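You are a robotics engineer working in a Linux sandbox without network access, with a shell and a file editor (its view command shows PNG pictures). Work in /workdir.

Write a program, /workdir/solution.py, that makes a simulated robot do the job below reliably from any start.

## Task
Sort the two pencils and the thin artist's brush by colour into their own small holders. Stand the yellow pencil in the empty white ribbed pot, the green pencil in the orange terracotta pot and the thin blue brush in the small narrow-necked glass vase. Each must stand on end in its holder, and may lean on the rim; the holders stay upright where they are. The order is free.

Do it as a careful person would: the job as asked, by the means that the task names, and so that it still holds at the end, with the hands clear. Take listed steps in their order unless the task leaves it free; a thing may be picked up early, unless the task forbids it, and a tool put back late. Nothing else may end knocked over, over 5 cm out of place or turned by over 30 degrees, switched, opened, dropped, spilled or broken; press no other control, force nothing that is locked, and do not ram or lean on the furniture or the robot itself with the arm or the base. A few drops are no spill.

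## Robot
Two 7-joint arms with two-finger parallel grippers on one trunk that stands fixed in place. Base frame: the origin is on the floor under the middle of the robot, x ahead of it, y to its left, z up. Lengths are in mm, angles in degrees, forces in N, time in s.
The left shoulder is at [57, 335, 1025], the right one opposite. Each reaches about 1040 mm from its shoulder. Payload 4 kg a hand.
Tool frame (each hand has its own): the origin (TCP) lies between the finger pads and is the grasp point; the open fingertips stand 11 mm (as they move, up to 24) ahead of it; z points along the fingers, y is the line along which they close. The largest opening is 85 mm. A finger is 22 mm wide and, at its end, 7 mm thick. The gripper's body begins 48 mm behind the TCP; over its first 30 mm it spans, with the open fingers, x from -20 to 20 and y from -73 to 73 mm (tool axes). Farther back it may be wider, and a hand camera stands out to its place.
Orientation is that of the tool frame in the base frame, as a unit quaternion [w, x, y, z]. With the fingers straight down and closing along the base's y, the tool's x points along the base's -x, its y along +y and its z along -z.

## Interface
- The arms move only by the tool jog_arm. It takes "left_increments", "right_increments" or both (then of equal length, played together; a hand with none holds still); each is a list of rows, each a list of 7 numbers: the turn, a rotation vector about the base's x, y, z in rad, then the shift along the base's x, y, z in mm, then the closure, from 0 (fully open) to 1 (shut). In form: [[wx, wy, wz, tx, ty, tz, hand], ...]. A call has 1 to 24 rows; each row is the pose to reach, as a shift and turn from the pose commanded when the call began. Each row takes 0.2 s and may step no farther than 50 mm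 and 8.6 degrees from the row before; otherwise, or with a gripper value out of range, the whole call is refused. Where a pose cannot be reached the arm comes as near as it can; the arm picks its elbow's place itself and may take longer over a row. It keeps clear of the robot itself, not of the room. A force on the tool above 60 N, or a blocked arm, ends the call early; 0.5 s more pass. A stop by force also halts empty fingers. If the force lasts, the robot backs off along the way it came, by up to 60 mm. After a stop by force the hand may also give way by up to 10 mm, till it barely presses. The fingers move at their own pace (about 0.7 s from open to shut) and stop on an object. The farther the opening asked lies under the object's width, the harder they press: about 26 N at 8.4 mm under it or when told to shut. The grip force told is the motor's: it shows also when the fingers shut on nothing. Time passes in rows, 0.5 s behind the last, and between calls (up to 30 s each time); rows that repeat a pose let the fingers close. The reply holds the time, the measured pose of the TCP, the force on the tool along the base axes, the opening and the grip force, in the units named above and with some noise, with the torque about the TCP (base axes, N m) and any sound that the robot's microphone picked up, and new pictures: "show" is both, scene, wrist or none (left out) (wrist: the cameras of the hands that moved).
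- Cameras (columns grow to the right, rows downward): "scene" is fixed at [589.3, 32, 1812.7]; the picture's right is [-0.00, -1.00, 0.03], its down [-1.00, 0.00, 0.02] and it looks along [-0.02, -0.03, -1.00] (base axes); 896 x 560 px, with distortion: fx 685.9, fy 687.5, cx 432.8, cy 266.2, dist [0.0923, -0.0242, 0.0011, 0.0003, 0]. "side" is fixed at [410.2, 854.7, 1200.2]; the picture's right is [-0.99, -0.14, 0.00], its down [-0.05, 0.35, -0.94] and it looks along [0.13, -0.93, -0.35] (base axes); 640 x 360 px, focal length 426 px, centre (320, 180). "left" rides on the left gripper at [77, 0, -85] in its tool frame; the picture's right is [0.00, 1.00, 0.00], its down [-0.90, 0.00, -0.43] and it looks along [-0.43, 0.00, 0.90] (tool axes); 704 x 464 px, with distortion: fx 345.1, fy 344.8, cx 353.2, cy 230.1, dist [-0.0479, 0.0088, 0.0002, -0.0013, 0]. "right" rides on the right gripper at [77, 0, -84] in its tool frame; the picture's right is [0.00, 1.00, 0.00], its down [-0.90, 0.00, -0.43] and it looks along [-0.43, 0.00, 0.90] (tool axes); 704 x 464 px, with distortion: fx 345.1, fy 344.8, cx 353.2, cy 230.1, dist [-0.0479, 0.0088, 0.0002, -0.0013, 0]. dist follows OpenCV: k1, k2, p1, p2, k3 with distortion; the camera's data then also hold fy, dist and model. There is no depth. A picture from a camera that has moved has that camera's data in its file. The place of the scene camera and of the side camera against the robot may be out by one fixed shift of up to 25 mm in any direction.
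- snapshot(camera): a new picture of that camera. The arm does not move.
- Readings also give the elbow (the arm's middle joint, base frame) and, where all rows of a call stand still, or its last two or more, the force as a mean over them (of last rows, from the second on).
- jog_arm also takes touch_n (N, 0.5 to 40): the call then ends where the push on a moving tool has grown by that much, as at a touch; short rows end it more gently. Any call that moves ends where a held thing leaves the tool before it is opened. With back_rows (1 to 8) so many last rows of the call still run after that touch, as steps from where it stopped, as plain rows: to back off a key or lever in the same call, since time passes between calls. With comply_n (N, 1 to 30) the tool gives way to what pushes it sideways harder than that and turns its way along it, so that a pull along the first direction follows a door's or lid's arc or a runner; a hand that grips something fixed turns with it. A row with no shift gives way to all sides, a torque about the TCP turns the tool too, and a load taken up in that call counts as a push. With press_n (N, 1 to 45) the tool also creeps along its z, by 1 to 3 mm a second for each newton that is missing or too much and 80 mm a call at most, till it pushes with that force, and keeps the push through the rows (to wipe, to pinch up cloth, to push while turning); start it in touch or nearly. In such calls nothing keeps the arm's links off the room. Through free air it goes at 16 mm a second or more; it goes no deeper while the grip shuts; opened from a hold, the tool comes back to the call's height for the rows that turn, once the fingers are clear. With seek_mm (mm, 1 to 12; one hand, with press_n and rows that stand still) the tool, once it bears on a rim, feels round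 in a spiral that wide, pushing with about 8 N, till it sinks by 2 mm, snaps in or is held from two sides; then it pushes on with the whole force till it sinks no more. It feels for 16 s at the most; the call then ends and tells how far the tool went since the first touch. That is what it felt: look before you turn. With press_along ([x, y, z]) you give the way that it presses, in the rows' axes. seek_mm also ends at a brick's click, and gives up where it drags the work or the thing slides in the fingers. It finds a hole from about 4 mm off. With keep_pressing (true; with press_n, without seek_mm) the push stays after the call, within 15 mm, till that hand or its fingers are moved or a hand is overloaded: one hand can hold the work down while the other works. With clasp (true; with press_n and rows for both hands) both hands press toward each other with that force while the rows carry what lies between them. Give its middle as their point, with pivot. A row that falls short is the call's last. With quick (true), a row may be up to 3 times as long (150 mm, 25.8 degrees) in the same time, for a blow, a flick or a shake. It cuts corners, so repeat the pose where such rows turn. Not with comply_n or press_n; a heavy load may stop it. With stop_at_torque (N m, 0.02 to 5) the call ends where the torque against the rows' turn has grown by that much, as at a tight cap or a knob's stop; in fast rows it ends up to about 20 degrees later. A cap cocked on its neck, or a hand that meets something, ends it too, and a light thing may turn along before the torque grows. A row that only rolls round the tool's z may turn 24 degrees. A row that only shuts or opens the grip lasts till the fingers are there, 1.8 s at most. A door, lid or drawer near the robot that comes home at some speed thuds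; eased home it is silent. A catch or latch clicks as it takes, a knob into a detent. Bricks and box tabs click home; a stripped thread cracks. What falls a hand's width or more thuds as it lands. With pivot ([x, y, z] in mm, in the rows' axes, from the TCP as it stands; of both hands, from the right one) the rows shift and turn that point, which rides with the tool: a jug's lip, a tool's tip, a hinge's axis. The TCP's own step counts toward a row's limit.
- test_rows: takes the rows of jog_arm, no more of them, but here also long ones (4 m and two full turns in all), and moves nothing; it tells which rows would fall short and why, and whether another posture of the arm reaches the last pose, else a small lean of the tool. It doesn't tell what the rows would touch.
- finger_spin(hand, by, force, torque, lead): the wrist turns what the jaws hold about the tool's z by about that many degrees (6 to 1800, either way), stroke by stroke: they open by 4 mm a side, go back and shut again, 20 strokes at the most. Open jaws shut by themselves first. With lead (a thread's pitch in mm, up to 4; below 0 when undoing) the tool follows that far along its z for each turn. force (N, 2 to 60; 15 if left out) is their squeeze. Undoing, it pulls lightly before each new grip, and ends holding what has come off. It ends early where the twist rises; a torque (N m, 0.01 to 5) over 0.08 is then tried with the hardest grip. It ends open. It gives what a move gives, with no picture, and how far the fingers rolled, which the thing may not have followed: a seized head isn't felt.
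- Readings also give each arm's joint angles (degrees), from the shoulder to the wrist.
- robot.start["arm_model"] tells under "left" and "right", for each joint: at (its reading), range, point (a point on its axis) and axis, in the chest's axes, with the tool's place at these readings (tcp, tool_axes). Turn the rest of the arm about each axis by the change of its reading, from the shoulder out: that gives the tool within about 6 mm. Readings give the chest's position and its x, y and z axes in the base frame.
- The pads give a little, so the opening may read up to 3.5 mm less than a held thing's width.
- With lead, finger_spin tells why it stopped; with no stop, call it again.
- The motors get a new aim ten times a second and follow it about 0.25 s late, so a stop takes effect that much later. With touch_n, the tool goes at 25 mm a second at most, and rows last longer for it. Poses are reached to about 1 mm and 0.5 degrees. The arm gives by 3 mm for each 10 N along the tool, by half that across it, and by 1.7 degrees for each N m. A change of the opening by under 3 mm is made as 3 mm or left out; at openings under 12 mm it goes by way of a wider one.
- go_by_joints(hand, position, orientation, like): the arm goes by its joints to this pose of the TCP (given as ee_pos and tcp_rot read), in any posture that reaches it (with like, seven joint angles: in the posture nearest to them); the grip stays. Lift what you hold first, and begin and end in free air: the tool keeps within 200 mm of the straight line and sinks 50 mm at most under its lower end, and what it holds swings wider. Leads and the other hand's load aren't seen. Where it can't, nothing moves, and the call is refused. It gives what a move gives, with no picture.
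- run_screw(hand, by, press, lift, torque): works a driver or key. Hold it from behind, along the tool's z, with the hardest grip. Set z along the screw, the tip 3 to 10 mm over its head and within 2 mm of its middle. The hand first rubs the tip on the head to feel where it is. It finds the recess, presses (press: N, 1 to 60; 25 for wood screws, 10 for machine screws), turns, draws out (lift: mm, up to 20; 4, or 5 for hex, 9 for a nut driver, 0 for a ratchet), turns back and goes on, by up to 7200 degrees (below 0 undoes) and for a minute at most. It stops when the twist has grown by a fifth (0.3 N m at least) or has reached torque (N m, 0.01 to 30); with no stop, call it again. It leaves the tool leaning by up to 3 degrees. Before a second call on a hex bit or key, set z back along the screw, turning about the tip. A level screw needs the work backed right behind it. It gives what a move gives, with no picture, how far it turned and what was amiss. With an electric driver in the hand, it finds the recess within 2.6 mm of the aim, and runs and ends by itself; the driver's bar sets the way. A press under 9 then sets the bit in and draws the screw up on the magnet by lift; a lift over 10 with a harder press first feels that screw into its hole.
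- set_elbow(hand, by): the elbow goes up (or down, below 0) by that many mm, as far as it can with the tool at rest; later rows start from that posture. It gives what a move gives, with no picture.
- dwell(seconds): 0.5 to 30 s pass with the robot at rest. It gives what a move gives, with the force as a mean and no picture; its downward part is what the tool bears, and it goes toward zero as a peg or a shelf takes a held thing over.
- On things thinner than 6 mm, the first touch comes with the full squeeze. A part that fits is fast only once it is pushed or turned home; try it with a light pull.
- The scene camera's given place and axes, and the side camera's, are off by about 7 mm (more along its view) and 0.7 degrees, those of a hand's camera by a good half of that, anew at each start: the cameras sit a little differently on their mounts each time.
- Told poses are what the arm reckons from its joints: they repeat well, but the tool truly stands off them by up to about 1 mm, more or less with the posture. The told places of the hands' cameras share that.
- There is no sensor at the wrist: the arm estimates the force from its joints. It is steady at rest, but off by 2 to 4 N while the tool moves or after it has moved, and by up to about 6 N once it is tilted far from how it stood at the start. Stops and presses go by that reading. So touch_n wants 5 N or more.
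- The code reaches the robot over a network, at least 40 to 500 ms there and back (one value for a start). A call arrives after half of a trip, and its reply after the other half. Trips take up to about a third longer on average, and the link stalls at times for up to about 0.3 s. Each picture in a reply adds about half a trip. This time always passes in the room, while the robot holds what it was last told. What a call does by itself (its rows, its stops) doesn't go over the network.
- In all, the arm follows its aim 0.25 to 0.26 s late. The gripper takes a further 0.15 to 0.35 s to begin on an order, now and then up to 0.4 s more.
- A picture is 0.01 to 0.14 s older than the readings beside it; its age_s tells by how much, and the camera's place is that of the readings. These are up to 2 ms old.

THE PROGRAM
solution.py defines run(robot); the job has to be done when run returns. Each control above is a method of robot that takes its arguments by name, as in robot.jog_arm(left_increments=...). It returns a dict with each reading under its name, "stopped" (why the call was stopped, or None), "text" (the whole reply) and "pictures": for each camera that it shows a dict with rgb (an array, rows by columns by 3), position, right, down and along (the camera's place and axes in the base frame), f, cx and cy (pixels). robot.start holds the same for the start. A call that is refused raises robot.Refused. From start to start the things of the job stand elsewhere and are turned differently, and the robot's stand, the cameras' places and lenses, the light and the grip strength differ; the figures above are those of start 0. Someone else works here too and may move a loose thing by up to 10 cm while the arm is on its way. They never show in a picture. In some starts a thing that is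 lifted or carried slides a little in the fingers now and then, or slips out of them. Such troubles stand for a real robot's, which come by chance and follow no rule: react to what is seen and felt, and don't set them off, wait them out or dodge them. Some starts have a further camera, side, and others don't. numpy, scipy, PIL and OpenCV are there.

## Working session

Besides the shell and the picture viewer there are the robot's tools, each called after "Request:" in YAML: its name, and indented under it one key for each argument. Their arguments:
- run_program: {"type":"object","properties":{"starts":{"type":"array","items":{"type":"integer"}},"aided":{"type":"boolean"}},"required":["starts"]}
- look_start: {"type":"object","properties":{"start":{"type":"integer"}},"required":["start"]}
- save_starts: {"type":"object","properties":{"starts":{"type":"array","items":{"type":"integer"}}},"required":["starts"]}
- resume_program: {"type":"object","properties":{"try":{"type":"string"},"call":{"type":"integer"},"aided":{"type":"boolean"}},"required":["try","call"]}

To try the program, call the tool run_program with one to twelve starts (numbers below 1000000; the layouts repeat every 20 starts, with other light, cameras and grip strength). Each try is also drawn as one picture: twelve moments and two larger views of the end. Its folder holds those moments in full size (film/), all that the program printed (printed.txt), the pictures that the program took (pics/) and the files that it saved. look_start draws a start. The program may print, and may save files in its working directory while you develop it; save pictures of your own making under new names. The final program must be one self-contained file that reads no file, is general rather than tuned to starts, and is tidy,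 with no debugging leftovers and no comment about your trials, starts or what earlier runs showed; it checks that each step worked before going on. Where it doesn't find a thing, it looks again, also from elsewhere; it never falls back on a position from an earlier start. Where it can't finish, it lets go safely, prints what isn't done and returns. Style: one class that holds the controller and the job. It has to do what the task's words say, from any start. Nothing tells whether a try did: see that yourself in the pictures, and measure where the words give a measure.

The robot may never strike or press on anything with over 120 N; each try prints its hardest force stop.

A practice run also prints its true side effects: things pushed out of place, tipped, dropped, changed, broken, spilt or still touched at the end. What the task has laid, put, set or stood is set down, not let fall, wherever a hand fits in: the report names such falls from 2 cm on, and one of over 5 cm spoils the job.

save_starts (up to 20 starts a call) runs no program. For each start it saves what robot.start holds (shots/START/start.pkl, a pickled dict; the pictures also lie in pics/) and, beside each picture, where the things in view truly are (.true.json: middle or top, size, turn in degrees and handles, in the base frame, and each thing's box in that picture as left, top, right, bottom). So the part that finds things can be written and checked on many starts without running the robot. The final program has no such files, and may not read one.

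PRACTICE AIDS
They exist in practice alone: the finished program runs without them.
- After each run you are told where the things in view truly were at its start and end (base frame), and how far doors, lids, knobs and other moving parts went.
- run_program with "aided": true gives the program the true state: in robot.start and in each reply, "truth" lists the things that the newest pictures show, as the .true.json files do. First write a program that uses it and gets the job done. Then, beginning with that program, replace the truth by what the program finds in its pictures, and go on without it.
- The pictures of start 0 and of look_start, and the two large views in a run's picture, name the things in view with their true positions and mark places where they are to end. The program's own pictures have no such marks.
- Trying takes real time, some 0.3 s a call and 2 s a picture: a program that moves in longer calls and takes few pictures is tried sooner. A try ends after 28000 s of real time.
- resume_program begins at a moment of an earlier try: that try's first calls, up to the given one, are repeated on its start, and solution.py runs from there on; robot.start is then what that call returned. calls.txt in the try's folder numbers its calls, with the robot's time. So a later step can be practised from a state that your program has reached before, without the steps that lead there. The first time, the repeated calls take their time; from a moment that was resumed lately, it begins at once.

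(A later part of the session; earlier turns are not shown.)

View /workdir/m0.png

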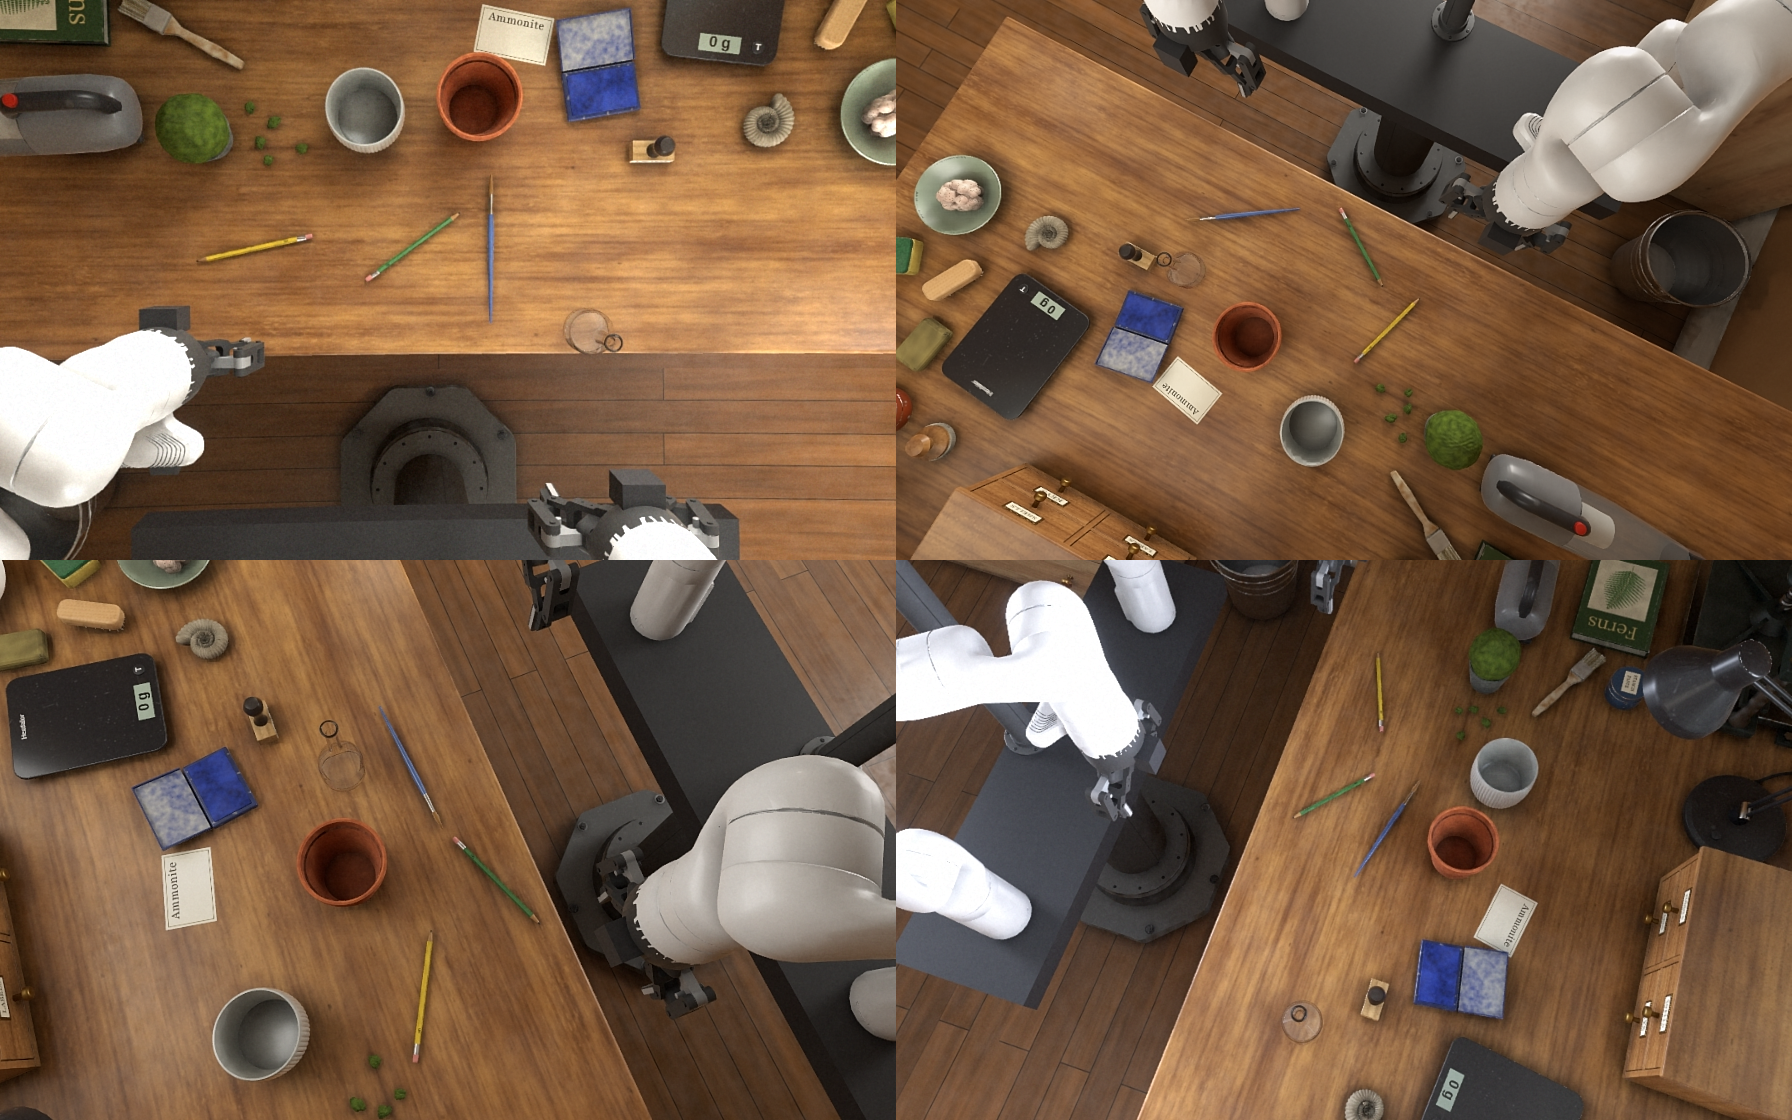

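View /workdir/m1.png

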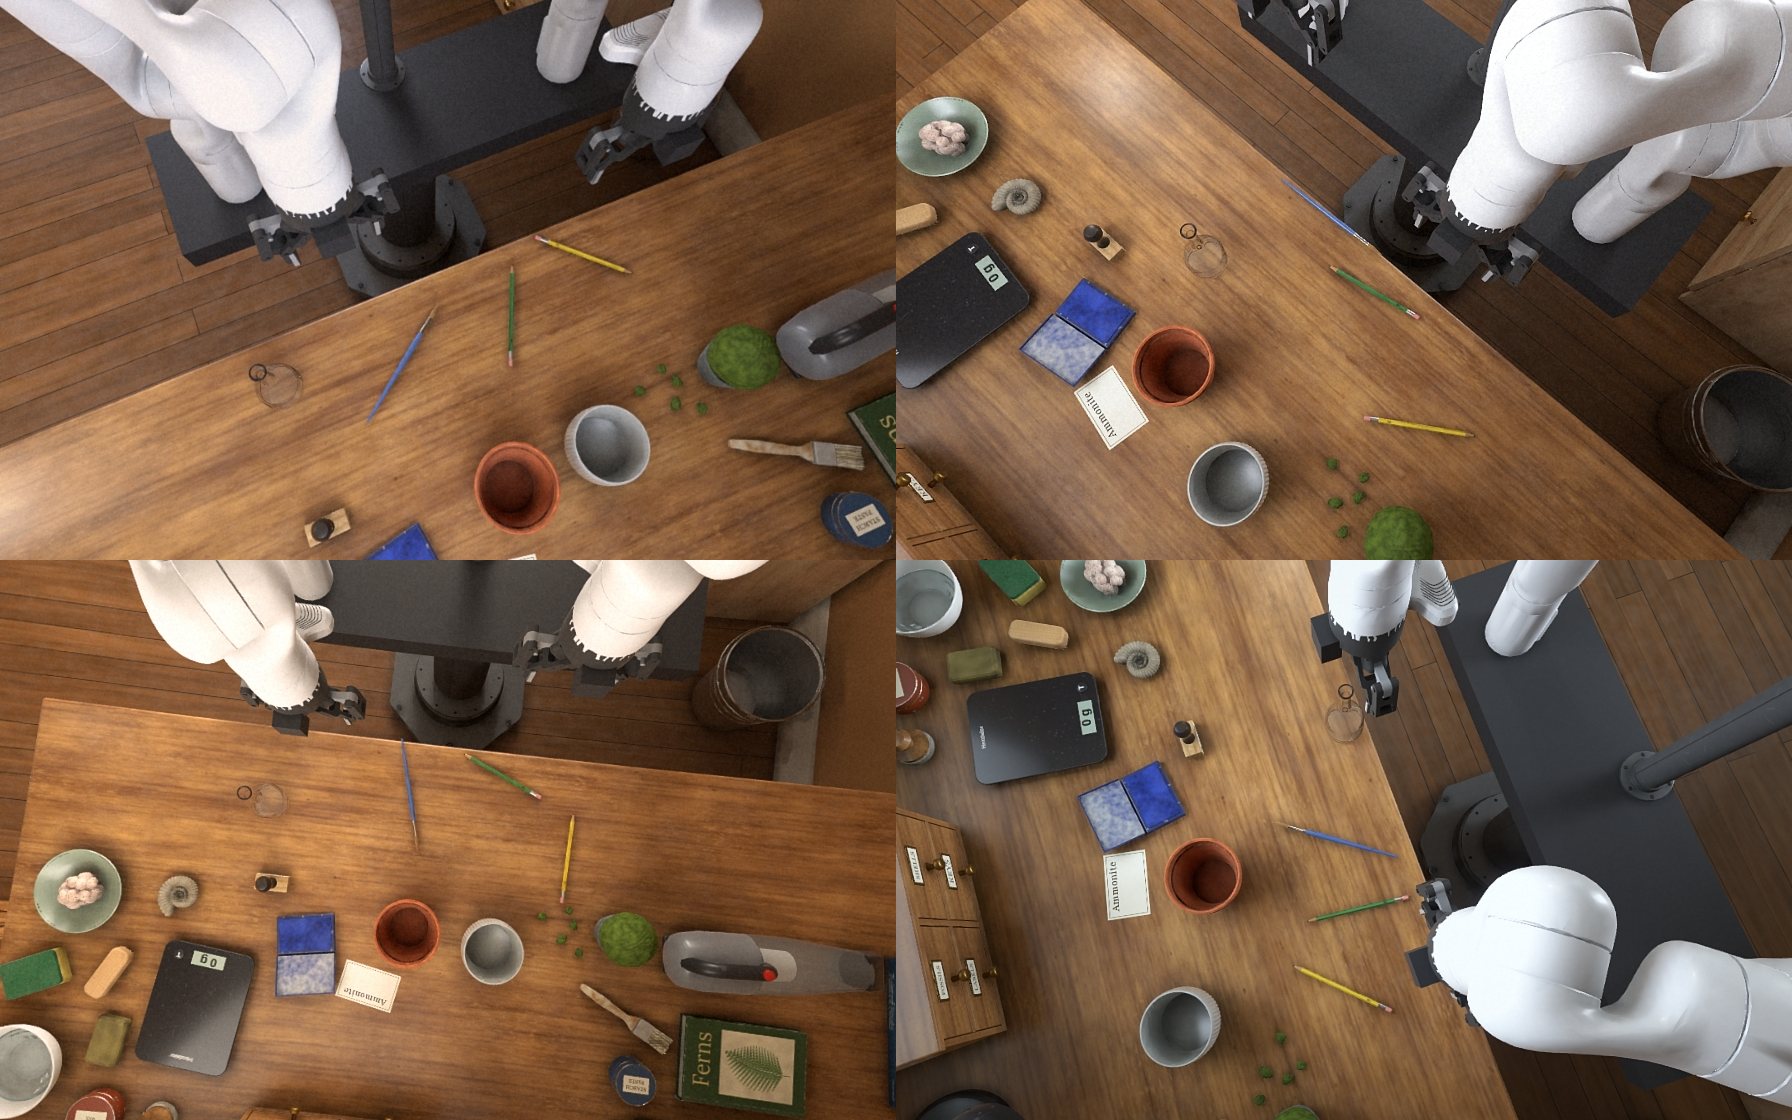

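View /workdir/m2.png

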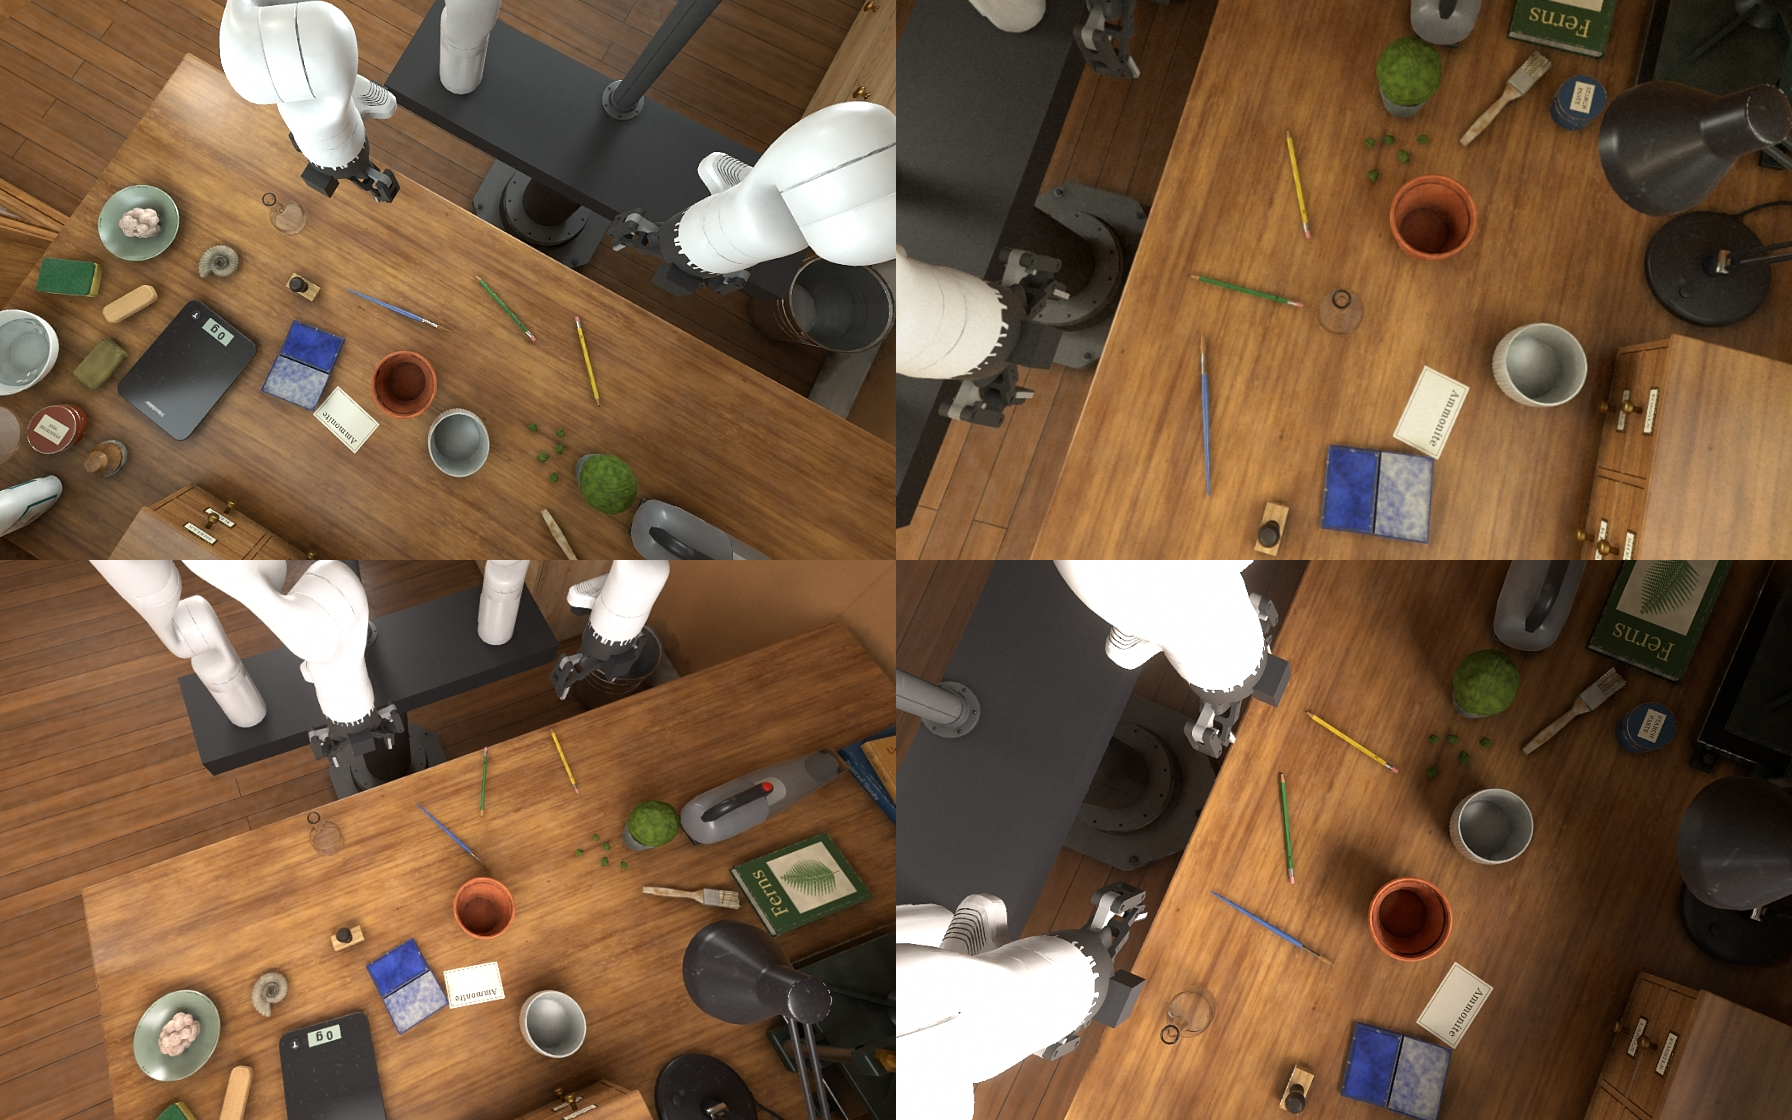

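View /workdir/m3.png

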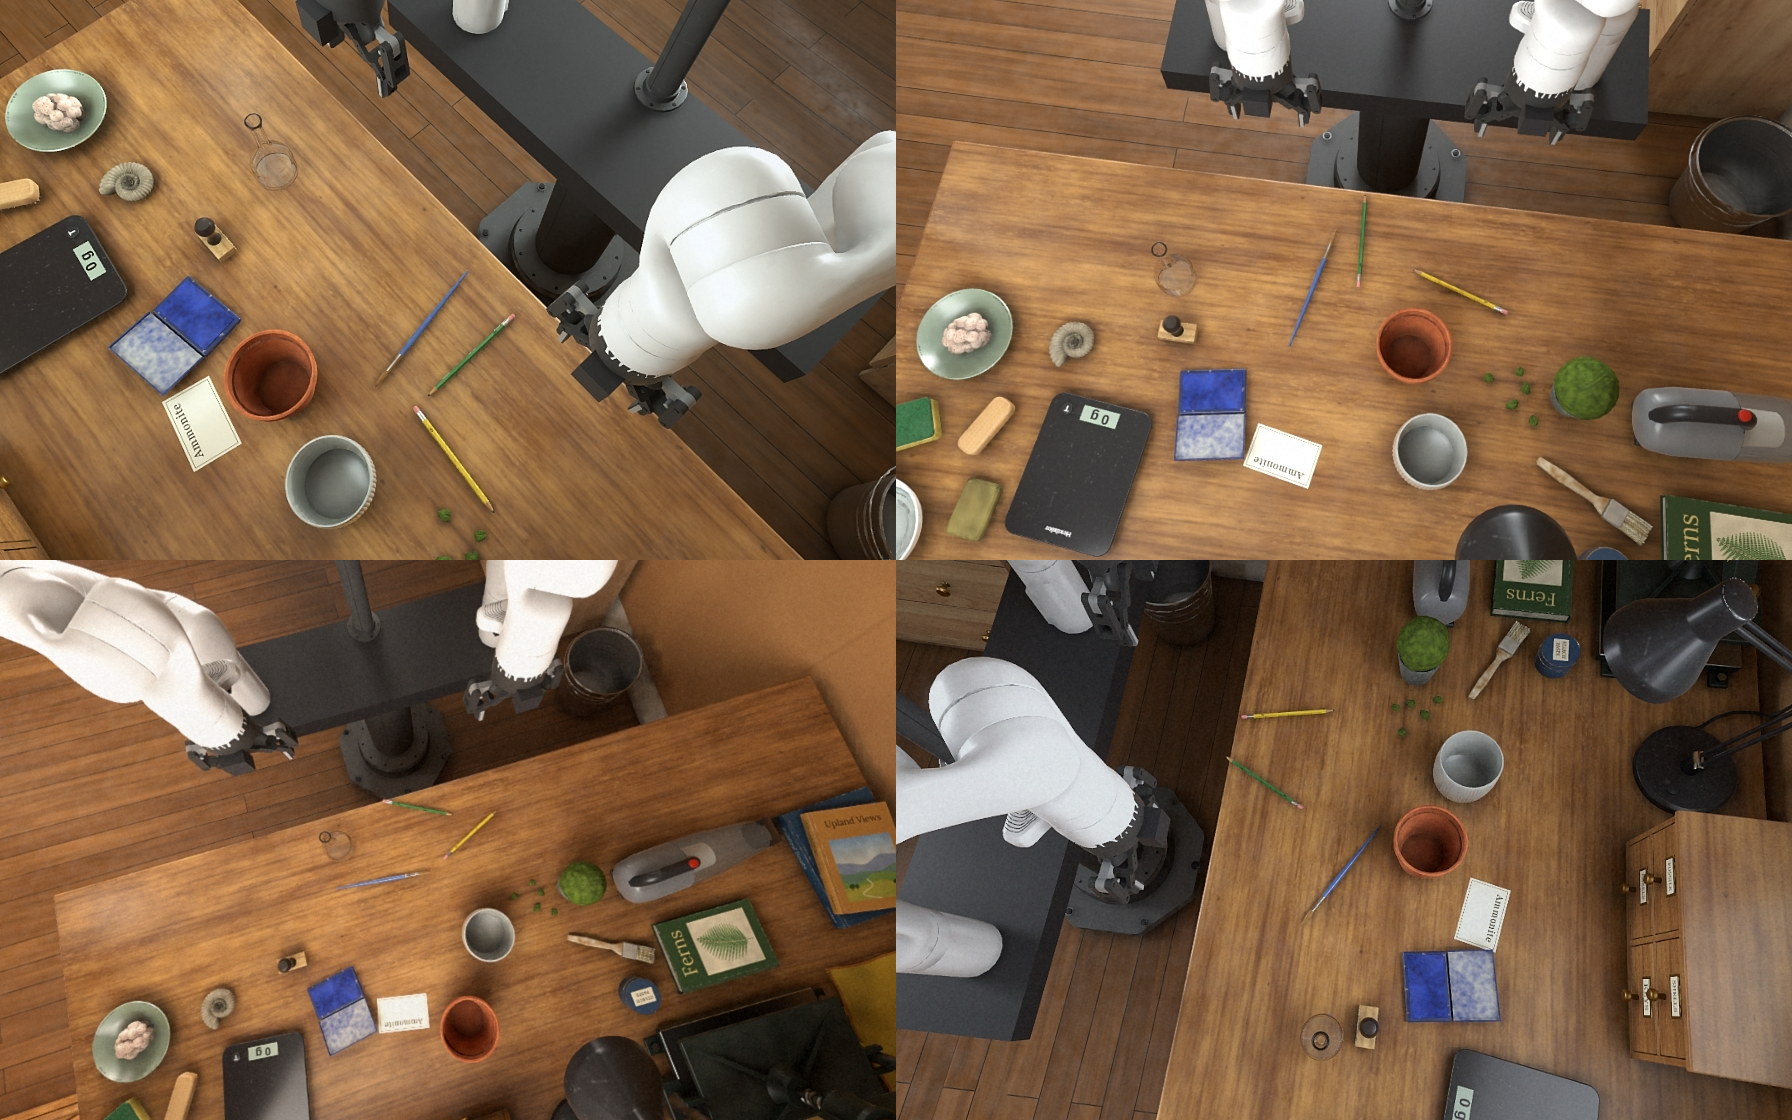

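View /workdir/m4.png

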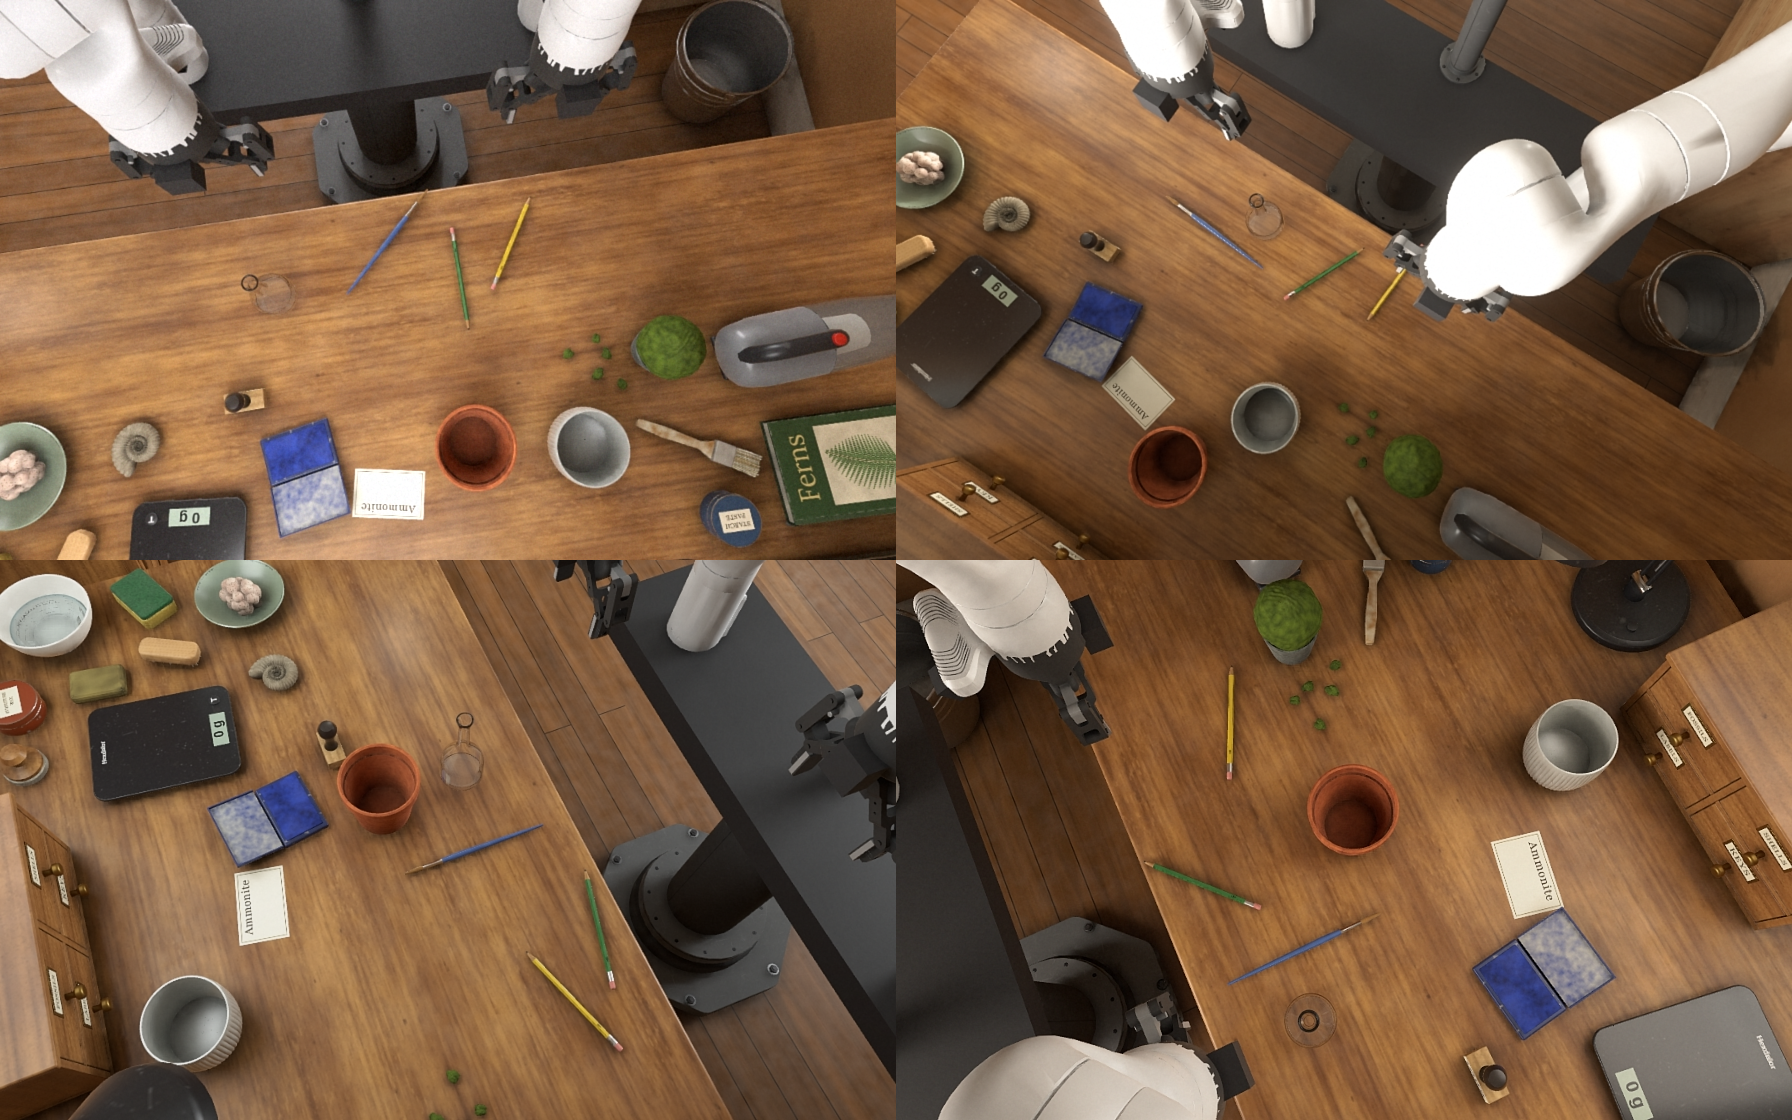

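```bash
mkdir -p /workdir/dev; cd /workdir; cat > dev/base.py <<'E'
import numpy as np, cv2, pickle
from scipy.spatial.transform import Rotation as Rot
def rz(a): return Rot.from_euler('z',a,degrees=True).as_matrix()
def ry(a): return Rot.from_euler('y',a,degrees=True).as_matrix()
def rx(a): return Rot.from_euler('x',a,degrees=True).as_matrix()
def hand_rot(yaw,pitch,roll=0): return rz(yaw)@rx(roll)@ry(-pitch)@np.diag([1.,-1,-1])
def quat(q): return Rot.from_quat([q[1],q[2],q[3],q[0]]).as_matrix()
class B:
    def __init__(s,robot):
        s.r=robot; s.last=robot.start; s.log=[]
        s.cmd={h:(np.array(s.last[h+'_ee_pos']),quat(s.last[h+'_tcp_rot'])) for h in('left','right')}
        s.grip={'left':0.,'right':0.}
    def pose(s,h): return np.array(s.last[h+'_ee_pos']),quat(s.last[h+'_tcp_rot'])
    def go(s,h,ways,step=40,astep=7,**kw):
        p0,R0=s.pose(h); path=[]
        for p,R in ways:
            p=np.array(p,float); w=Rot.from_matrix(R@R0.T).as_rotvec()
            n=max(1,int(np.ceil(max(np.linalg.norm(p-p0)/step,np.degrees(np.linalg.norm(w))/astep))))
            for i in range(1,n+1): path.append((p0+(p-p0)*i/n,Rot.from_rotvec(w*i/n).as_matrix()@R0))
            p0,R0=p,R
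        while path:
            part,path=path[:24],path[24:]
            p0,R0=s.pose(h)
            rows=[[*Rot.from_matrix(R@R0.T).as_rotvec(),*(p-p0),s.grip[h]] for p,R in part]
            s.last=s.r.jog_arm(**{h+'_increments':[[float(v) for v in r] for r in rows]},**kw)
            p1,R1=s.pose(h)
            print(h,'t',s.last['clock'],'err',np.round(p1-part[-1][0],1),round(np.degrees(Rot.from_matrix(R1@part[-1][1].T).magnitude()),2),s.last['stopped'],s.last[h+'_joint angles'],s.last[h+'_elbow'],s.last[h+'_force'],s.last[h+'_gripper_width'])
            if s.last['stopped']: break
    def shot(s,c):
        r=s.r.snapshot(camera=c); s.log.append({k:v for k,v in r.items()}); return r
    def save(s): pickle.dump(s.log,open('log.pkl','wb'))
E
cat dev/base.py - > solution.py <<'E'
def run(robot):
    b=B(robot)
    T=robot.start['truth']
    print(type(T), T if not isinstance(T,list) else T[:2])
    pl,_=b.pose('left'); pr,_=b.pose('right')
    b.go('left',[([430,330,1150],hand_rot(270,0)),([430,330,1150],hand_rot(-20,45))])
    print(b.last['text'])
    b.go('right',[([430,-330,1150],hand_rot(90,0)),([430,-330,1150],hand_rot(20,45))])
    r=b.shot('left'); print(r['text'], list(r)); b.shot('right'); b.shot('scene')
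    print(robot.test_rows(right_increments=[[0,0,0,200,0,0,0],[0,0,0,400,0,0,0],[0,0,0,800,0,0,0]]))
    b.go('right',[([457,-224,1020],hand_rot(20,10))]); b.shot('right')
    b.grip['right']=0.9
    b.go('right',[([457,-324,1020],hand_rot(70,60))]); b.shot('right')
    b.go('right',[([457,-224,1100],hand_rot(90,80))]); b.shot('right')
    b.go('left',[([600,50,1080],hand_rot(-100,80))]); b.shot('left'); b.shot('side'); b.shot('scene')
    b.go('left',[([700,100,1080],hand_rot(-20,30))]); b.shot('left')
    b.go('left',[([650,200,1150],hand_rot(0,95))]); b.shot('left');b.shot('side')
    b.save()
E
```

```text
(no output)
```

Request:
run_program:
  starts: [0]
  aided: true

```text
start 0: the program ran to its end; ended at 37 s after 23 calls; force stops 0; side effects: none; picture: runs/002_start0/film.png
truly, at the start (base frame, mm): pencil middle [583.0, 273.0, 764.0], turned 102.0 degrees; ribbed pot middle [775.0, 104.0, 807.0], turned -91.0 degrees; pencil middle [584.0, 39.0, 764.0], turned -55.0 degrees; spare pot top [789.0, -54.0, 767.0], turned 173.0 degrees; art brush middle [580.0, -80.0, 765.0], turned 0.0 degrees; bud vase top [457.0, -224.0, 772.0], turned -62.0 degrees; small moss ball middle [745.0, 335.0, 850.0], turned -90.0 degrees; moss crumb middle [714.0, 253.0, 763.0], turned -22.0 degrees; grey pot middle [745.0, 335.0, 791.0], turned -90.0 degrees; bud vase middle [457.0, -224.0, 835.0], turned -62.0 degrees; moss crumb middle [732.0, 203.0, 764.0], turned -59.0 degrees; moss crumb middle [740.0, 265.0, 764.0], turned 2.0 degrees; moss crumb middle [770.0, 244.0, 764.0], turned -75.0 degrees; hand vacuum power button middle [766.0, 533.0, 912.0], slid to -0.0 (shut 0.0, open 2.0); moss crumb middle [792.0, 279.0, 764.0], turned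 8.0 degrees
truly, at the end (base frame, mm): pencil middle [583.0, 273.0, 764.0], turned 102.0 degrees; ribbed pot middle [775.0, 104.0, 807.0], turned -91.0 degrees; pencil middle [584.0, 39.0, 764.0], turned -55.0 degrees; spare pot top [789.0, -54.0, 767.0], turned 173.0 degrees; art brush middle [580.0, -80.0, 765.0], turned 0.0 degrees; bud vase top [457.0, -224.0, 772.0], turned -62.0 degrees; bud vase middle [457.0, -224.0, 835.0], turned -62.0 degrees; small moss ball middle [745.0, 335.0, 850.0], turned -90.0 degrees; moss crumb middle [732.0, 203.0, 764.0], turned -59.0 degrees; moss crumb middle [714.0, 253.0, 763.0], turned -22.0 degrees; grey pot middle [745.0, 335.0, 791.0], turned -90.0 degrees; moss crumb middle [740.0, 265.0, 764.0], turned 2.0 degrees; moss crumb middle [770.0, 244.0, 764.0], turned -75.0 degrees; moss crumb middle [792.0, 279.0, 764.0], turned 8.0 degrees; rubber stamp middle [725.0, -320.0, 799.0], turned -90.0 degrees; hand vacuum power button middle [766.0, 533.0, 912.0], slid to -0.0 (shut 0.0, open 2.0)
truly, parts that move: hand vacuum power button slides from 0 (shut) to 2 (open) mm: -0 at the start, -0 to -0 on the way, -0 at the end
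[5.7, -17.6, 20.3, 114.9, -24.4, 50.3, 52.3] [-63.9, -347.9, 1426.2] [2.7, 0.4, -1.5] 85.1
right t 13.1 err [ 0.4 -0.3 -0.4] 0.31 None [4.4, -19.7, 18.6, 118.8, -26.1, 44.7, 48.6] [-79.0, -346.0, 1422.0] [0.4, 1.5, 0.7] 85.1
taken ['stopped', 'text', 'taken', 'truth', 'pictures']
{'stopped': None, 'text': 'right hand would fall short: row 3 (row 3: joint 4 at its end (1 is at the shoulder); short by 317.0 mm and 0.0 degrees; no clear posture reaches the last pose from here)', 'right hand would fall short': 'row 3 (row 3: joint 4 at its end (1 is at the shoulder); short by 317.0 mm and 0.0 degrees; no clear posture reaches the last pose from here)', 'truth': [{'name': 'pencil', 'centre': [583.0, 273.0, 764.0], 'size': [172.0, 8.0, 8.0], 'yaw': 102.0, 'tilt': 0, 'foot_top_z': [760.0, 768.0]}, {'name': 'ribbed pot', 'centre': [775.0, 104.0, 807.0], 'size': [110.0, 107.0, 93.0], 'yaw': -91.0, 'tilt': 0, 'foot_top_z': [760.0, 853.0]}, {'name': 'pencil', 'centre': [584.0, 39.0, 764.0], 'size': [172.0, 8.0, 8.0], 'yaw': -55.0, 'tilt': 0, 'foot_top_z': [760.0, 768.0]}, {'name': 'spare pot', 'top': [789.0, -54.0, 767.0], 'size': [58.0, 58.0], 'yaw': 173.0}, {'name': 'art brush', 'centre': [580.0, -80.0, 765.0], 'size': [225.0, 9.0, 10.0], 'yaw': 0.0, 'tilt': 0, 'foot_top_z': [760.0, 770.0]}, {'name': 'bud vase', 'top': [457.0, -224.0, 772.0], 'size': [47.0, 47.0], 'yaw': -62.0}, {'name': 'bud vase', 'centre': [457.0, -224.0, 835.0], 'size': [69.0, 69.0, 150.0], 'yaw': -62.0, 'tilt': 0, 'foot_top_z': [760.0, 910.0]}, {'name': 'small moss ball', 'centre': [745.0, 335.0, 850.0], 'size': [92.0, 92.0, 92.0], 'yaw': -90.0, 'tilt': 0, 'foot_top_z': [804.0, 896.0]}], 'pictures': {}}
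right t 16.8 err [ 0.   0.7 -0.2] 0.37 None [8.2, 9.2, -7.0, 102.5, 0.4, 58.5, 4.5] [127.0, -325.7, 1439.9] [1.9, 0.9, -0.7] 85.1
right t 20.5 err [-0.2 -1.   0.6] 0.37 None [-59.6, 28.3, -28.3, 111.3, -48.7, 69.8, 131.5] [154.1, -502.9, 1396.9] [1.3, 2.9, -1.8] 8.9
right t 23.0 err [0.  0.5 0. ] 0.34 None [-51.2, 38.6, -37.6, 102.5, -52.5, 83.2, 130.0] [218.1, -535.9, 1356.0] [3.8, 3.3, -0.3] 8.9
left t 26.9 err [-0.3 -1.2 -0.2] 0.21 None [-17.2, 54.7, -32.4, 69.9, -54.9, 79.4, 115.6] [384.0, 437.0, 1271.0] [-3.5, 1.1, -2.6] 85.1
left t 31.9 err [0.4 1.  0.9] 0.57 None [34.3, 31.4, 26.9, 67.5, -19.9, 54.5, 12.3] [247.0, 209.8, 1381.9] [-1.8, -0.4, -1.1] 85.1
left t 36.0 err [ 0.8  0.1 -0.9] 0.33 None [59.5, 30.6, 47.4, 131.1, -19.2, -62.7, -12.1] [176.8, 146.1, 1384.9] [-3.2, -1.8, -0.1] 85.1
```

```bash
cd /workdir; ls runs/002_start0 runs/002_start0/pics; head -c 2500 runs/002_start0/printed.txt | cut -c1-400; cat runs/002_start0/calls.txt | head -8 | cut -c1-200
cat > dev/mont.py <<'E'
import sys,numpy as np
from PIL import Image
def mont(ims,cols,out,scale=1):
    ims=[Image.open(i).convert('RGB') if isinstance(i,str) else Image.fromarray(i) for i in ims]
    ims=[i.resize((int(i.width*scale),int(i.height*scale)),Image.LANCZOS) for i in ims]
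    w=max(i.width for i in ims);h=max(i.height for i in ims)
    M=Image.new('RGB',(w*cols,h*((len(ims)+cols-1)//cols)))
    for k,i in enumerate(ims): M.paste(i,(k%cols*w,k//cols*h))
    M.save(out)
if __name__=='__main__': mont(sys.argv[4:],int(sys.argv[2]),sys.argv[1],float(sys.argv[3]))
E
python3 dev/mont.py v.png 2 1 $(ls runs/002_start0/pics/*{left,right}.png | grep -v /000_| sort)
```

```text
runs/002_start0:
calls.txt
film
film.png
log.pkl
pics
printed.txt
solution.py

runs/002_start0/pics:
000_left.json
000_left.png
000_right.json
000_right.png
000_scene.json
000_scene.png
000_side.json
000_side.png
007_left.json
007_left.png
008_right.json
008_right.png
009_scene.json
009_scene.png
012_right.json
012_right.png
015_right.json
015_right.png
017_right.json
017_right.png
020_left.json
020_left.png
021_side.json
021_side.png
022_scene.json
022_scene.png
024_left.json
024_left.png
027_left.json
027_left.png
028_side.json
028_side.png
<class 'list'> [{'name': 'pencil', 'centre': [583.0, 273.0, 764.0], 'size': [172.0, 8.0, 8.0], 'yaw': 102.0, 'tilt': 0, 'foot_top_z': [760.0, 768.0]}, {'name': 'ribbed pot', 'centre': [775.0, 104.0, 807.0], 'size': [110.0, 107.0, 93.0], 'yaw': -91.0, 'tilt': 0, 'foot_top_z': [760.0, 853.0]}]
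left t 5.5 err [-0.1  1.  -0.3] 0.26 None [-51.9, -16.2, -18.6, 113.9, -44.3, 62.6, 73.5] [-18.0, 240.0, 1427.9] [-2.0, -0.7, -0.6] 85.1
left t 6.5 err [ 0.  -1.   0.1] 0.25 None [-52.0, -18.6, -17.3, 117.7, -48.7, 59.9, 72.4] [-28.0, 226.0, 1423.1] [-0.9, 0.9, -0.8] 85.1
clock: 6.5
left_ee_pos: [430.0, 329.0, 1150.1]
left_tcp_rot: [0.068, 0.91, -0.162, 0.377]
left_force: [-0.9, 0.9, -0.8]
left_ft_torque: [-0.2, -0.03, -0.13]
left_gripper_width: 85.1
left_grip_force: 0.0
left_joint angles: [-52.0, -18.6, -17.3, 117.7, -48.7, 59.9, 72.4]
left_elbow: [-28.0, 226.0, 1423.1]
right_ee_pos: [351.7, -133.3, 1173.0]
right_tcp_rot: [0.0, 0.0, 1.0, 0.001]
right_force: [1.7, -0.2, -0.2]
right_ft_torque: [0.1, 0.22, 0.06]
right_gripper_width: 85.1
right_grip_force: 0.0
right_joint angles: [33.5, 5.4, -0.3, 77.6, 0.0, 97.0, 146.2]
right_elbow: [95.9, -313.1, 1444.1]
left joints allow a turn about the tool's z of: [110.0, -270.0]
chest position: [0.1, 0.0, 1024.7]
chest axes: [[1.0, 0.0, 0.0], [0.0, 1.0, 0.0], [0.0, 0.0, 1.0]]
right t 12.1 err [-0.5 -0.1  0.3] 0.15 None [5.7, -17.6, 20.3, 114.9, -24.4, 50.3, 52.3] [-63.9, -347.9, 1426.2] [2.7, 0.4, -1.5] 85.1
right t 13.1 err [ 0.4 -0.3 -0.4] 0.31 None [4.4, -19.7, 18.6, 118.8, -26.1, 44.7, 48.6] [-79.0, -346.0, 1422.0] [0.4, 1.5, 0.7] 85.1
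taken ['stopped', 'text', 'taken', 'truth', 'pictures']
{'stopped': None, 'text': 'right hand would fall short: row 3 (row 3: joint 4 at its end (1 is at the shoulder); short by 317.0 mm and 0.0 degrees; no clear posture reaches the last pose from here)', 'right hand would fall short': 'row 3 (row 3: joint 4 at its end (1 is at the shoulder); short by 317.0 mm and 0.0 degrees; no clear posture reaches the last pose from here)', 'truth': [{'name': 'penc
1 5.5 s jog_arm
2 6.5 s jog_arm
3 12.1 s jog_arm
4 13.1 s jog_arm
5 13.4 s snapshot
6 13.9 s snapshot
7 14.3 s snapshot
8 14.8 s test_rows
```

View /workdir/v.png

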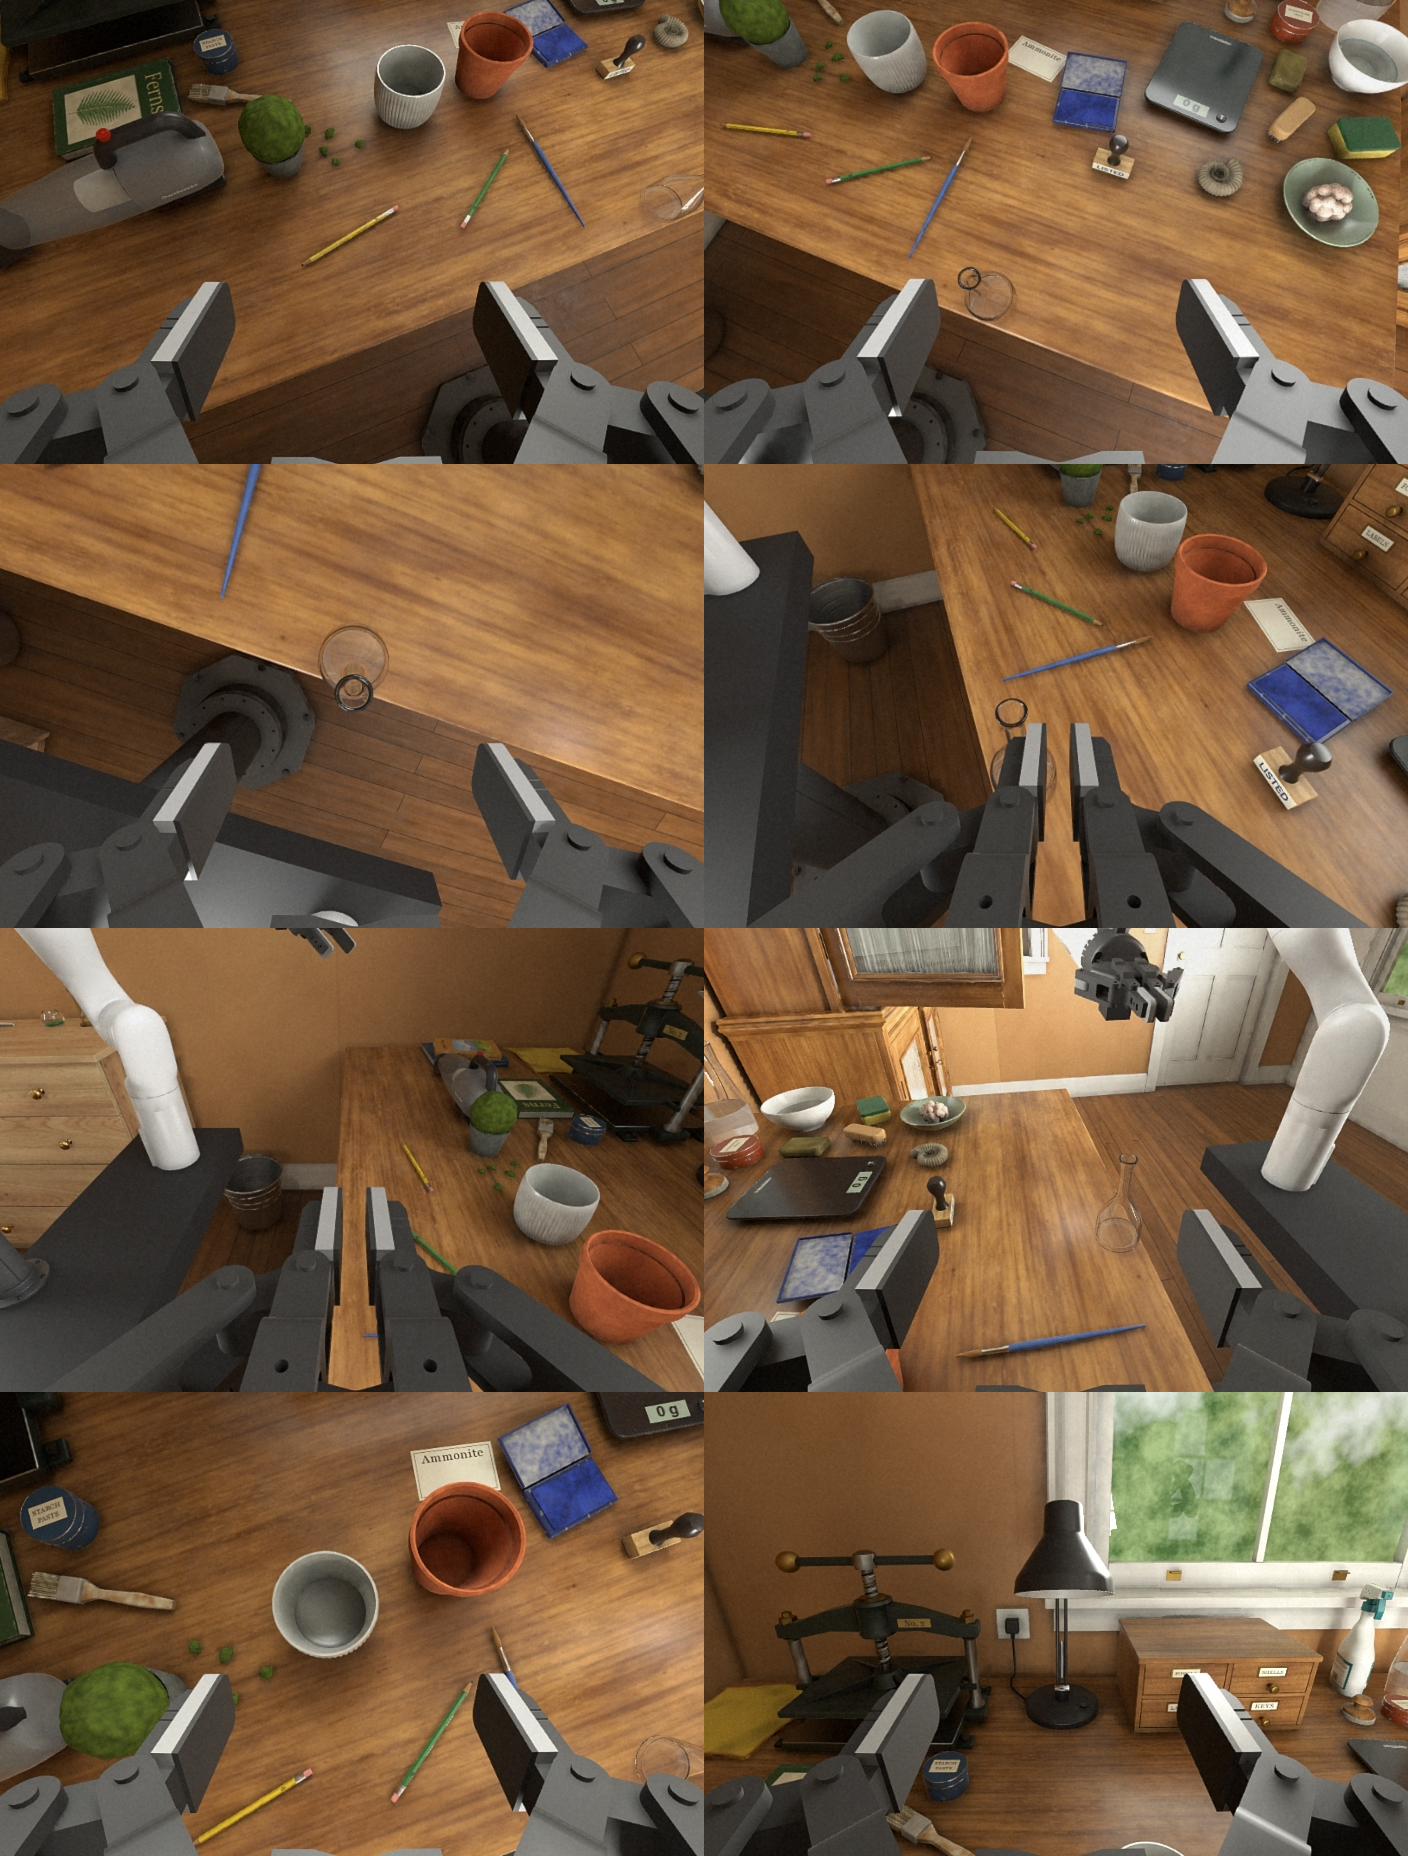

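```bash
cd /workdir; python3 - <<'E'
from PIL import Image
import sys; sys.path.insert(0,'dev')
from mont import mont
import numpy as np
d='runs/002_start0/pics/'
def c(f,x,y,w,h,s): return np.array(Image.open(d+f).convert('RGB').crop((x,y,x+w,y+h)).resize((w*s,h*s),Image.BICUBIC))
mont([c('012_right.png',300,150,110,110,5),c('020_left.png',360,215,110,110,5),c('015_right.png',260,220,110,110,5),c('020_left.png',245,380,110,110,5),c('020_left.png',345,380,110,110,5),c('024_left.png',380,290,130,130,4)],3,'v.png')
E
```

```text
(no output)
```

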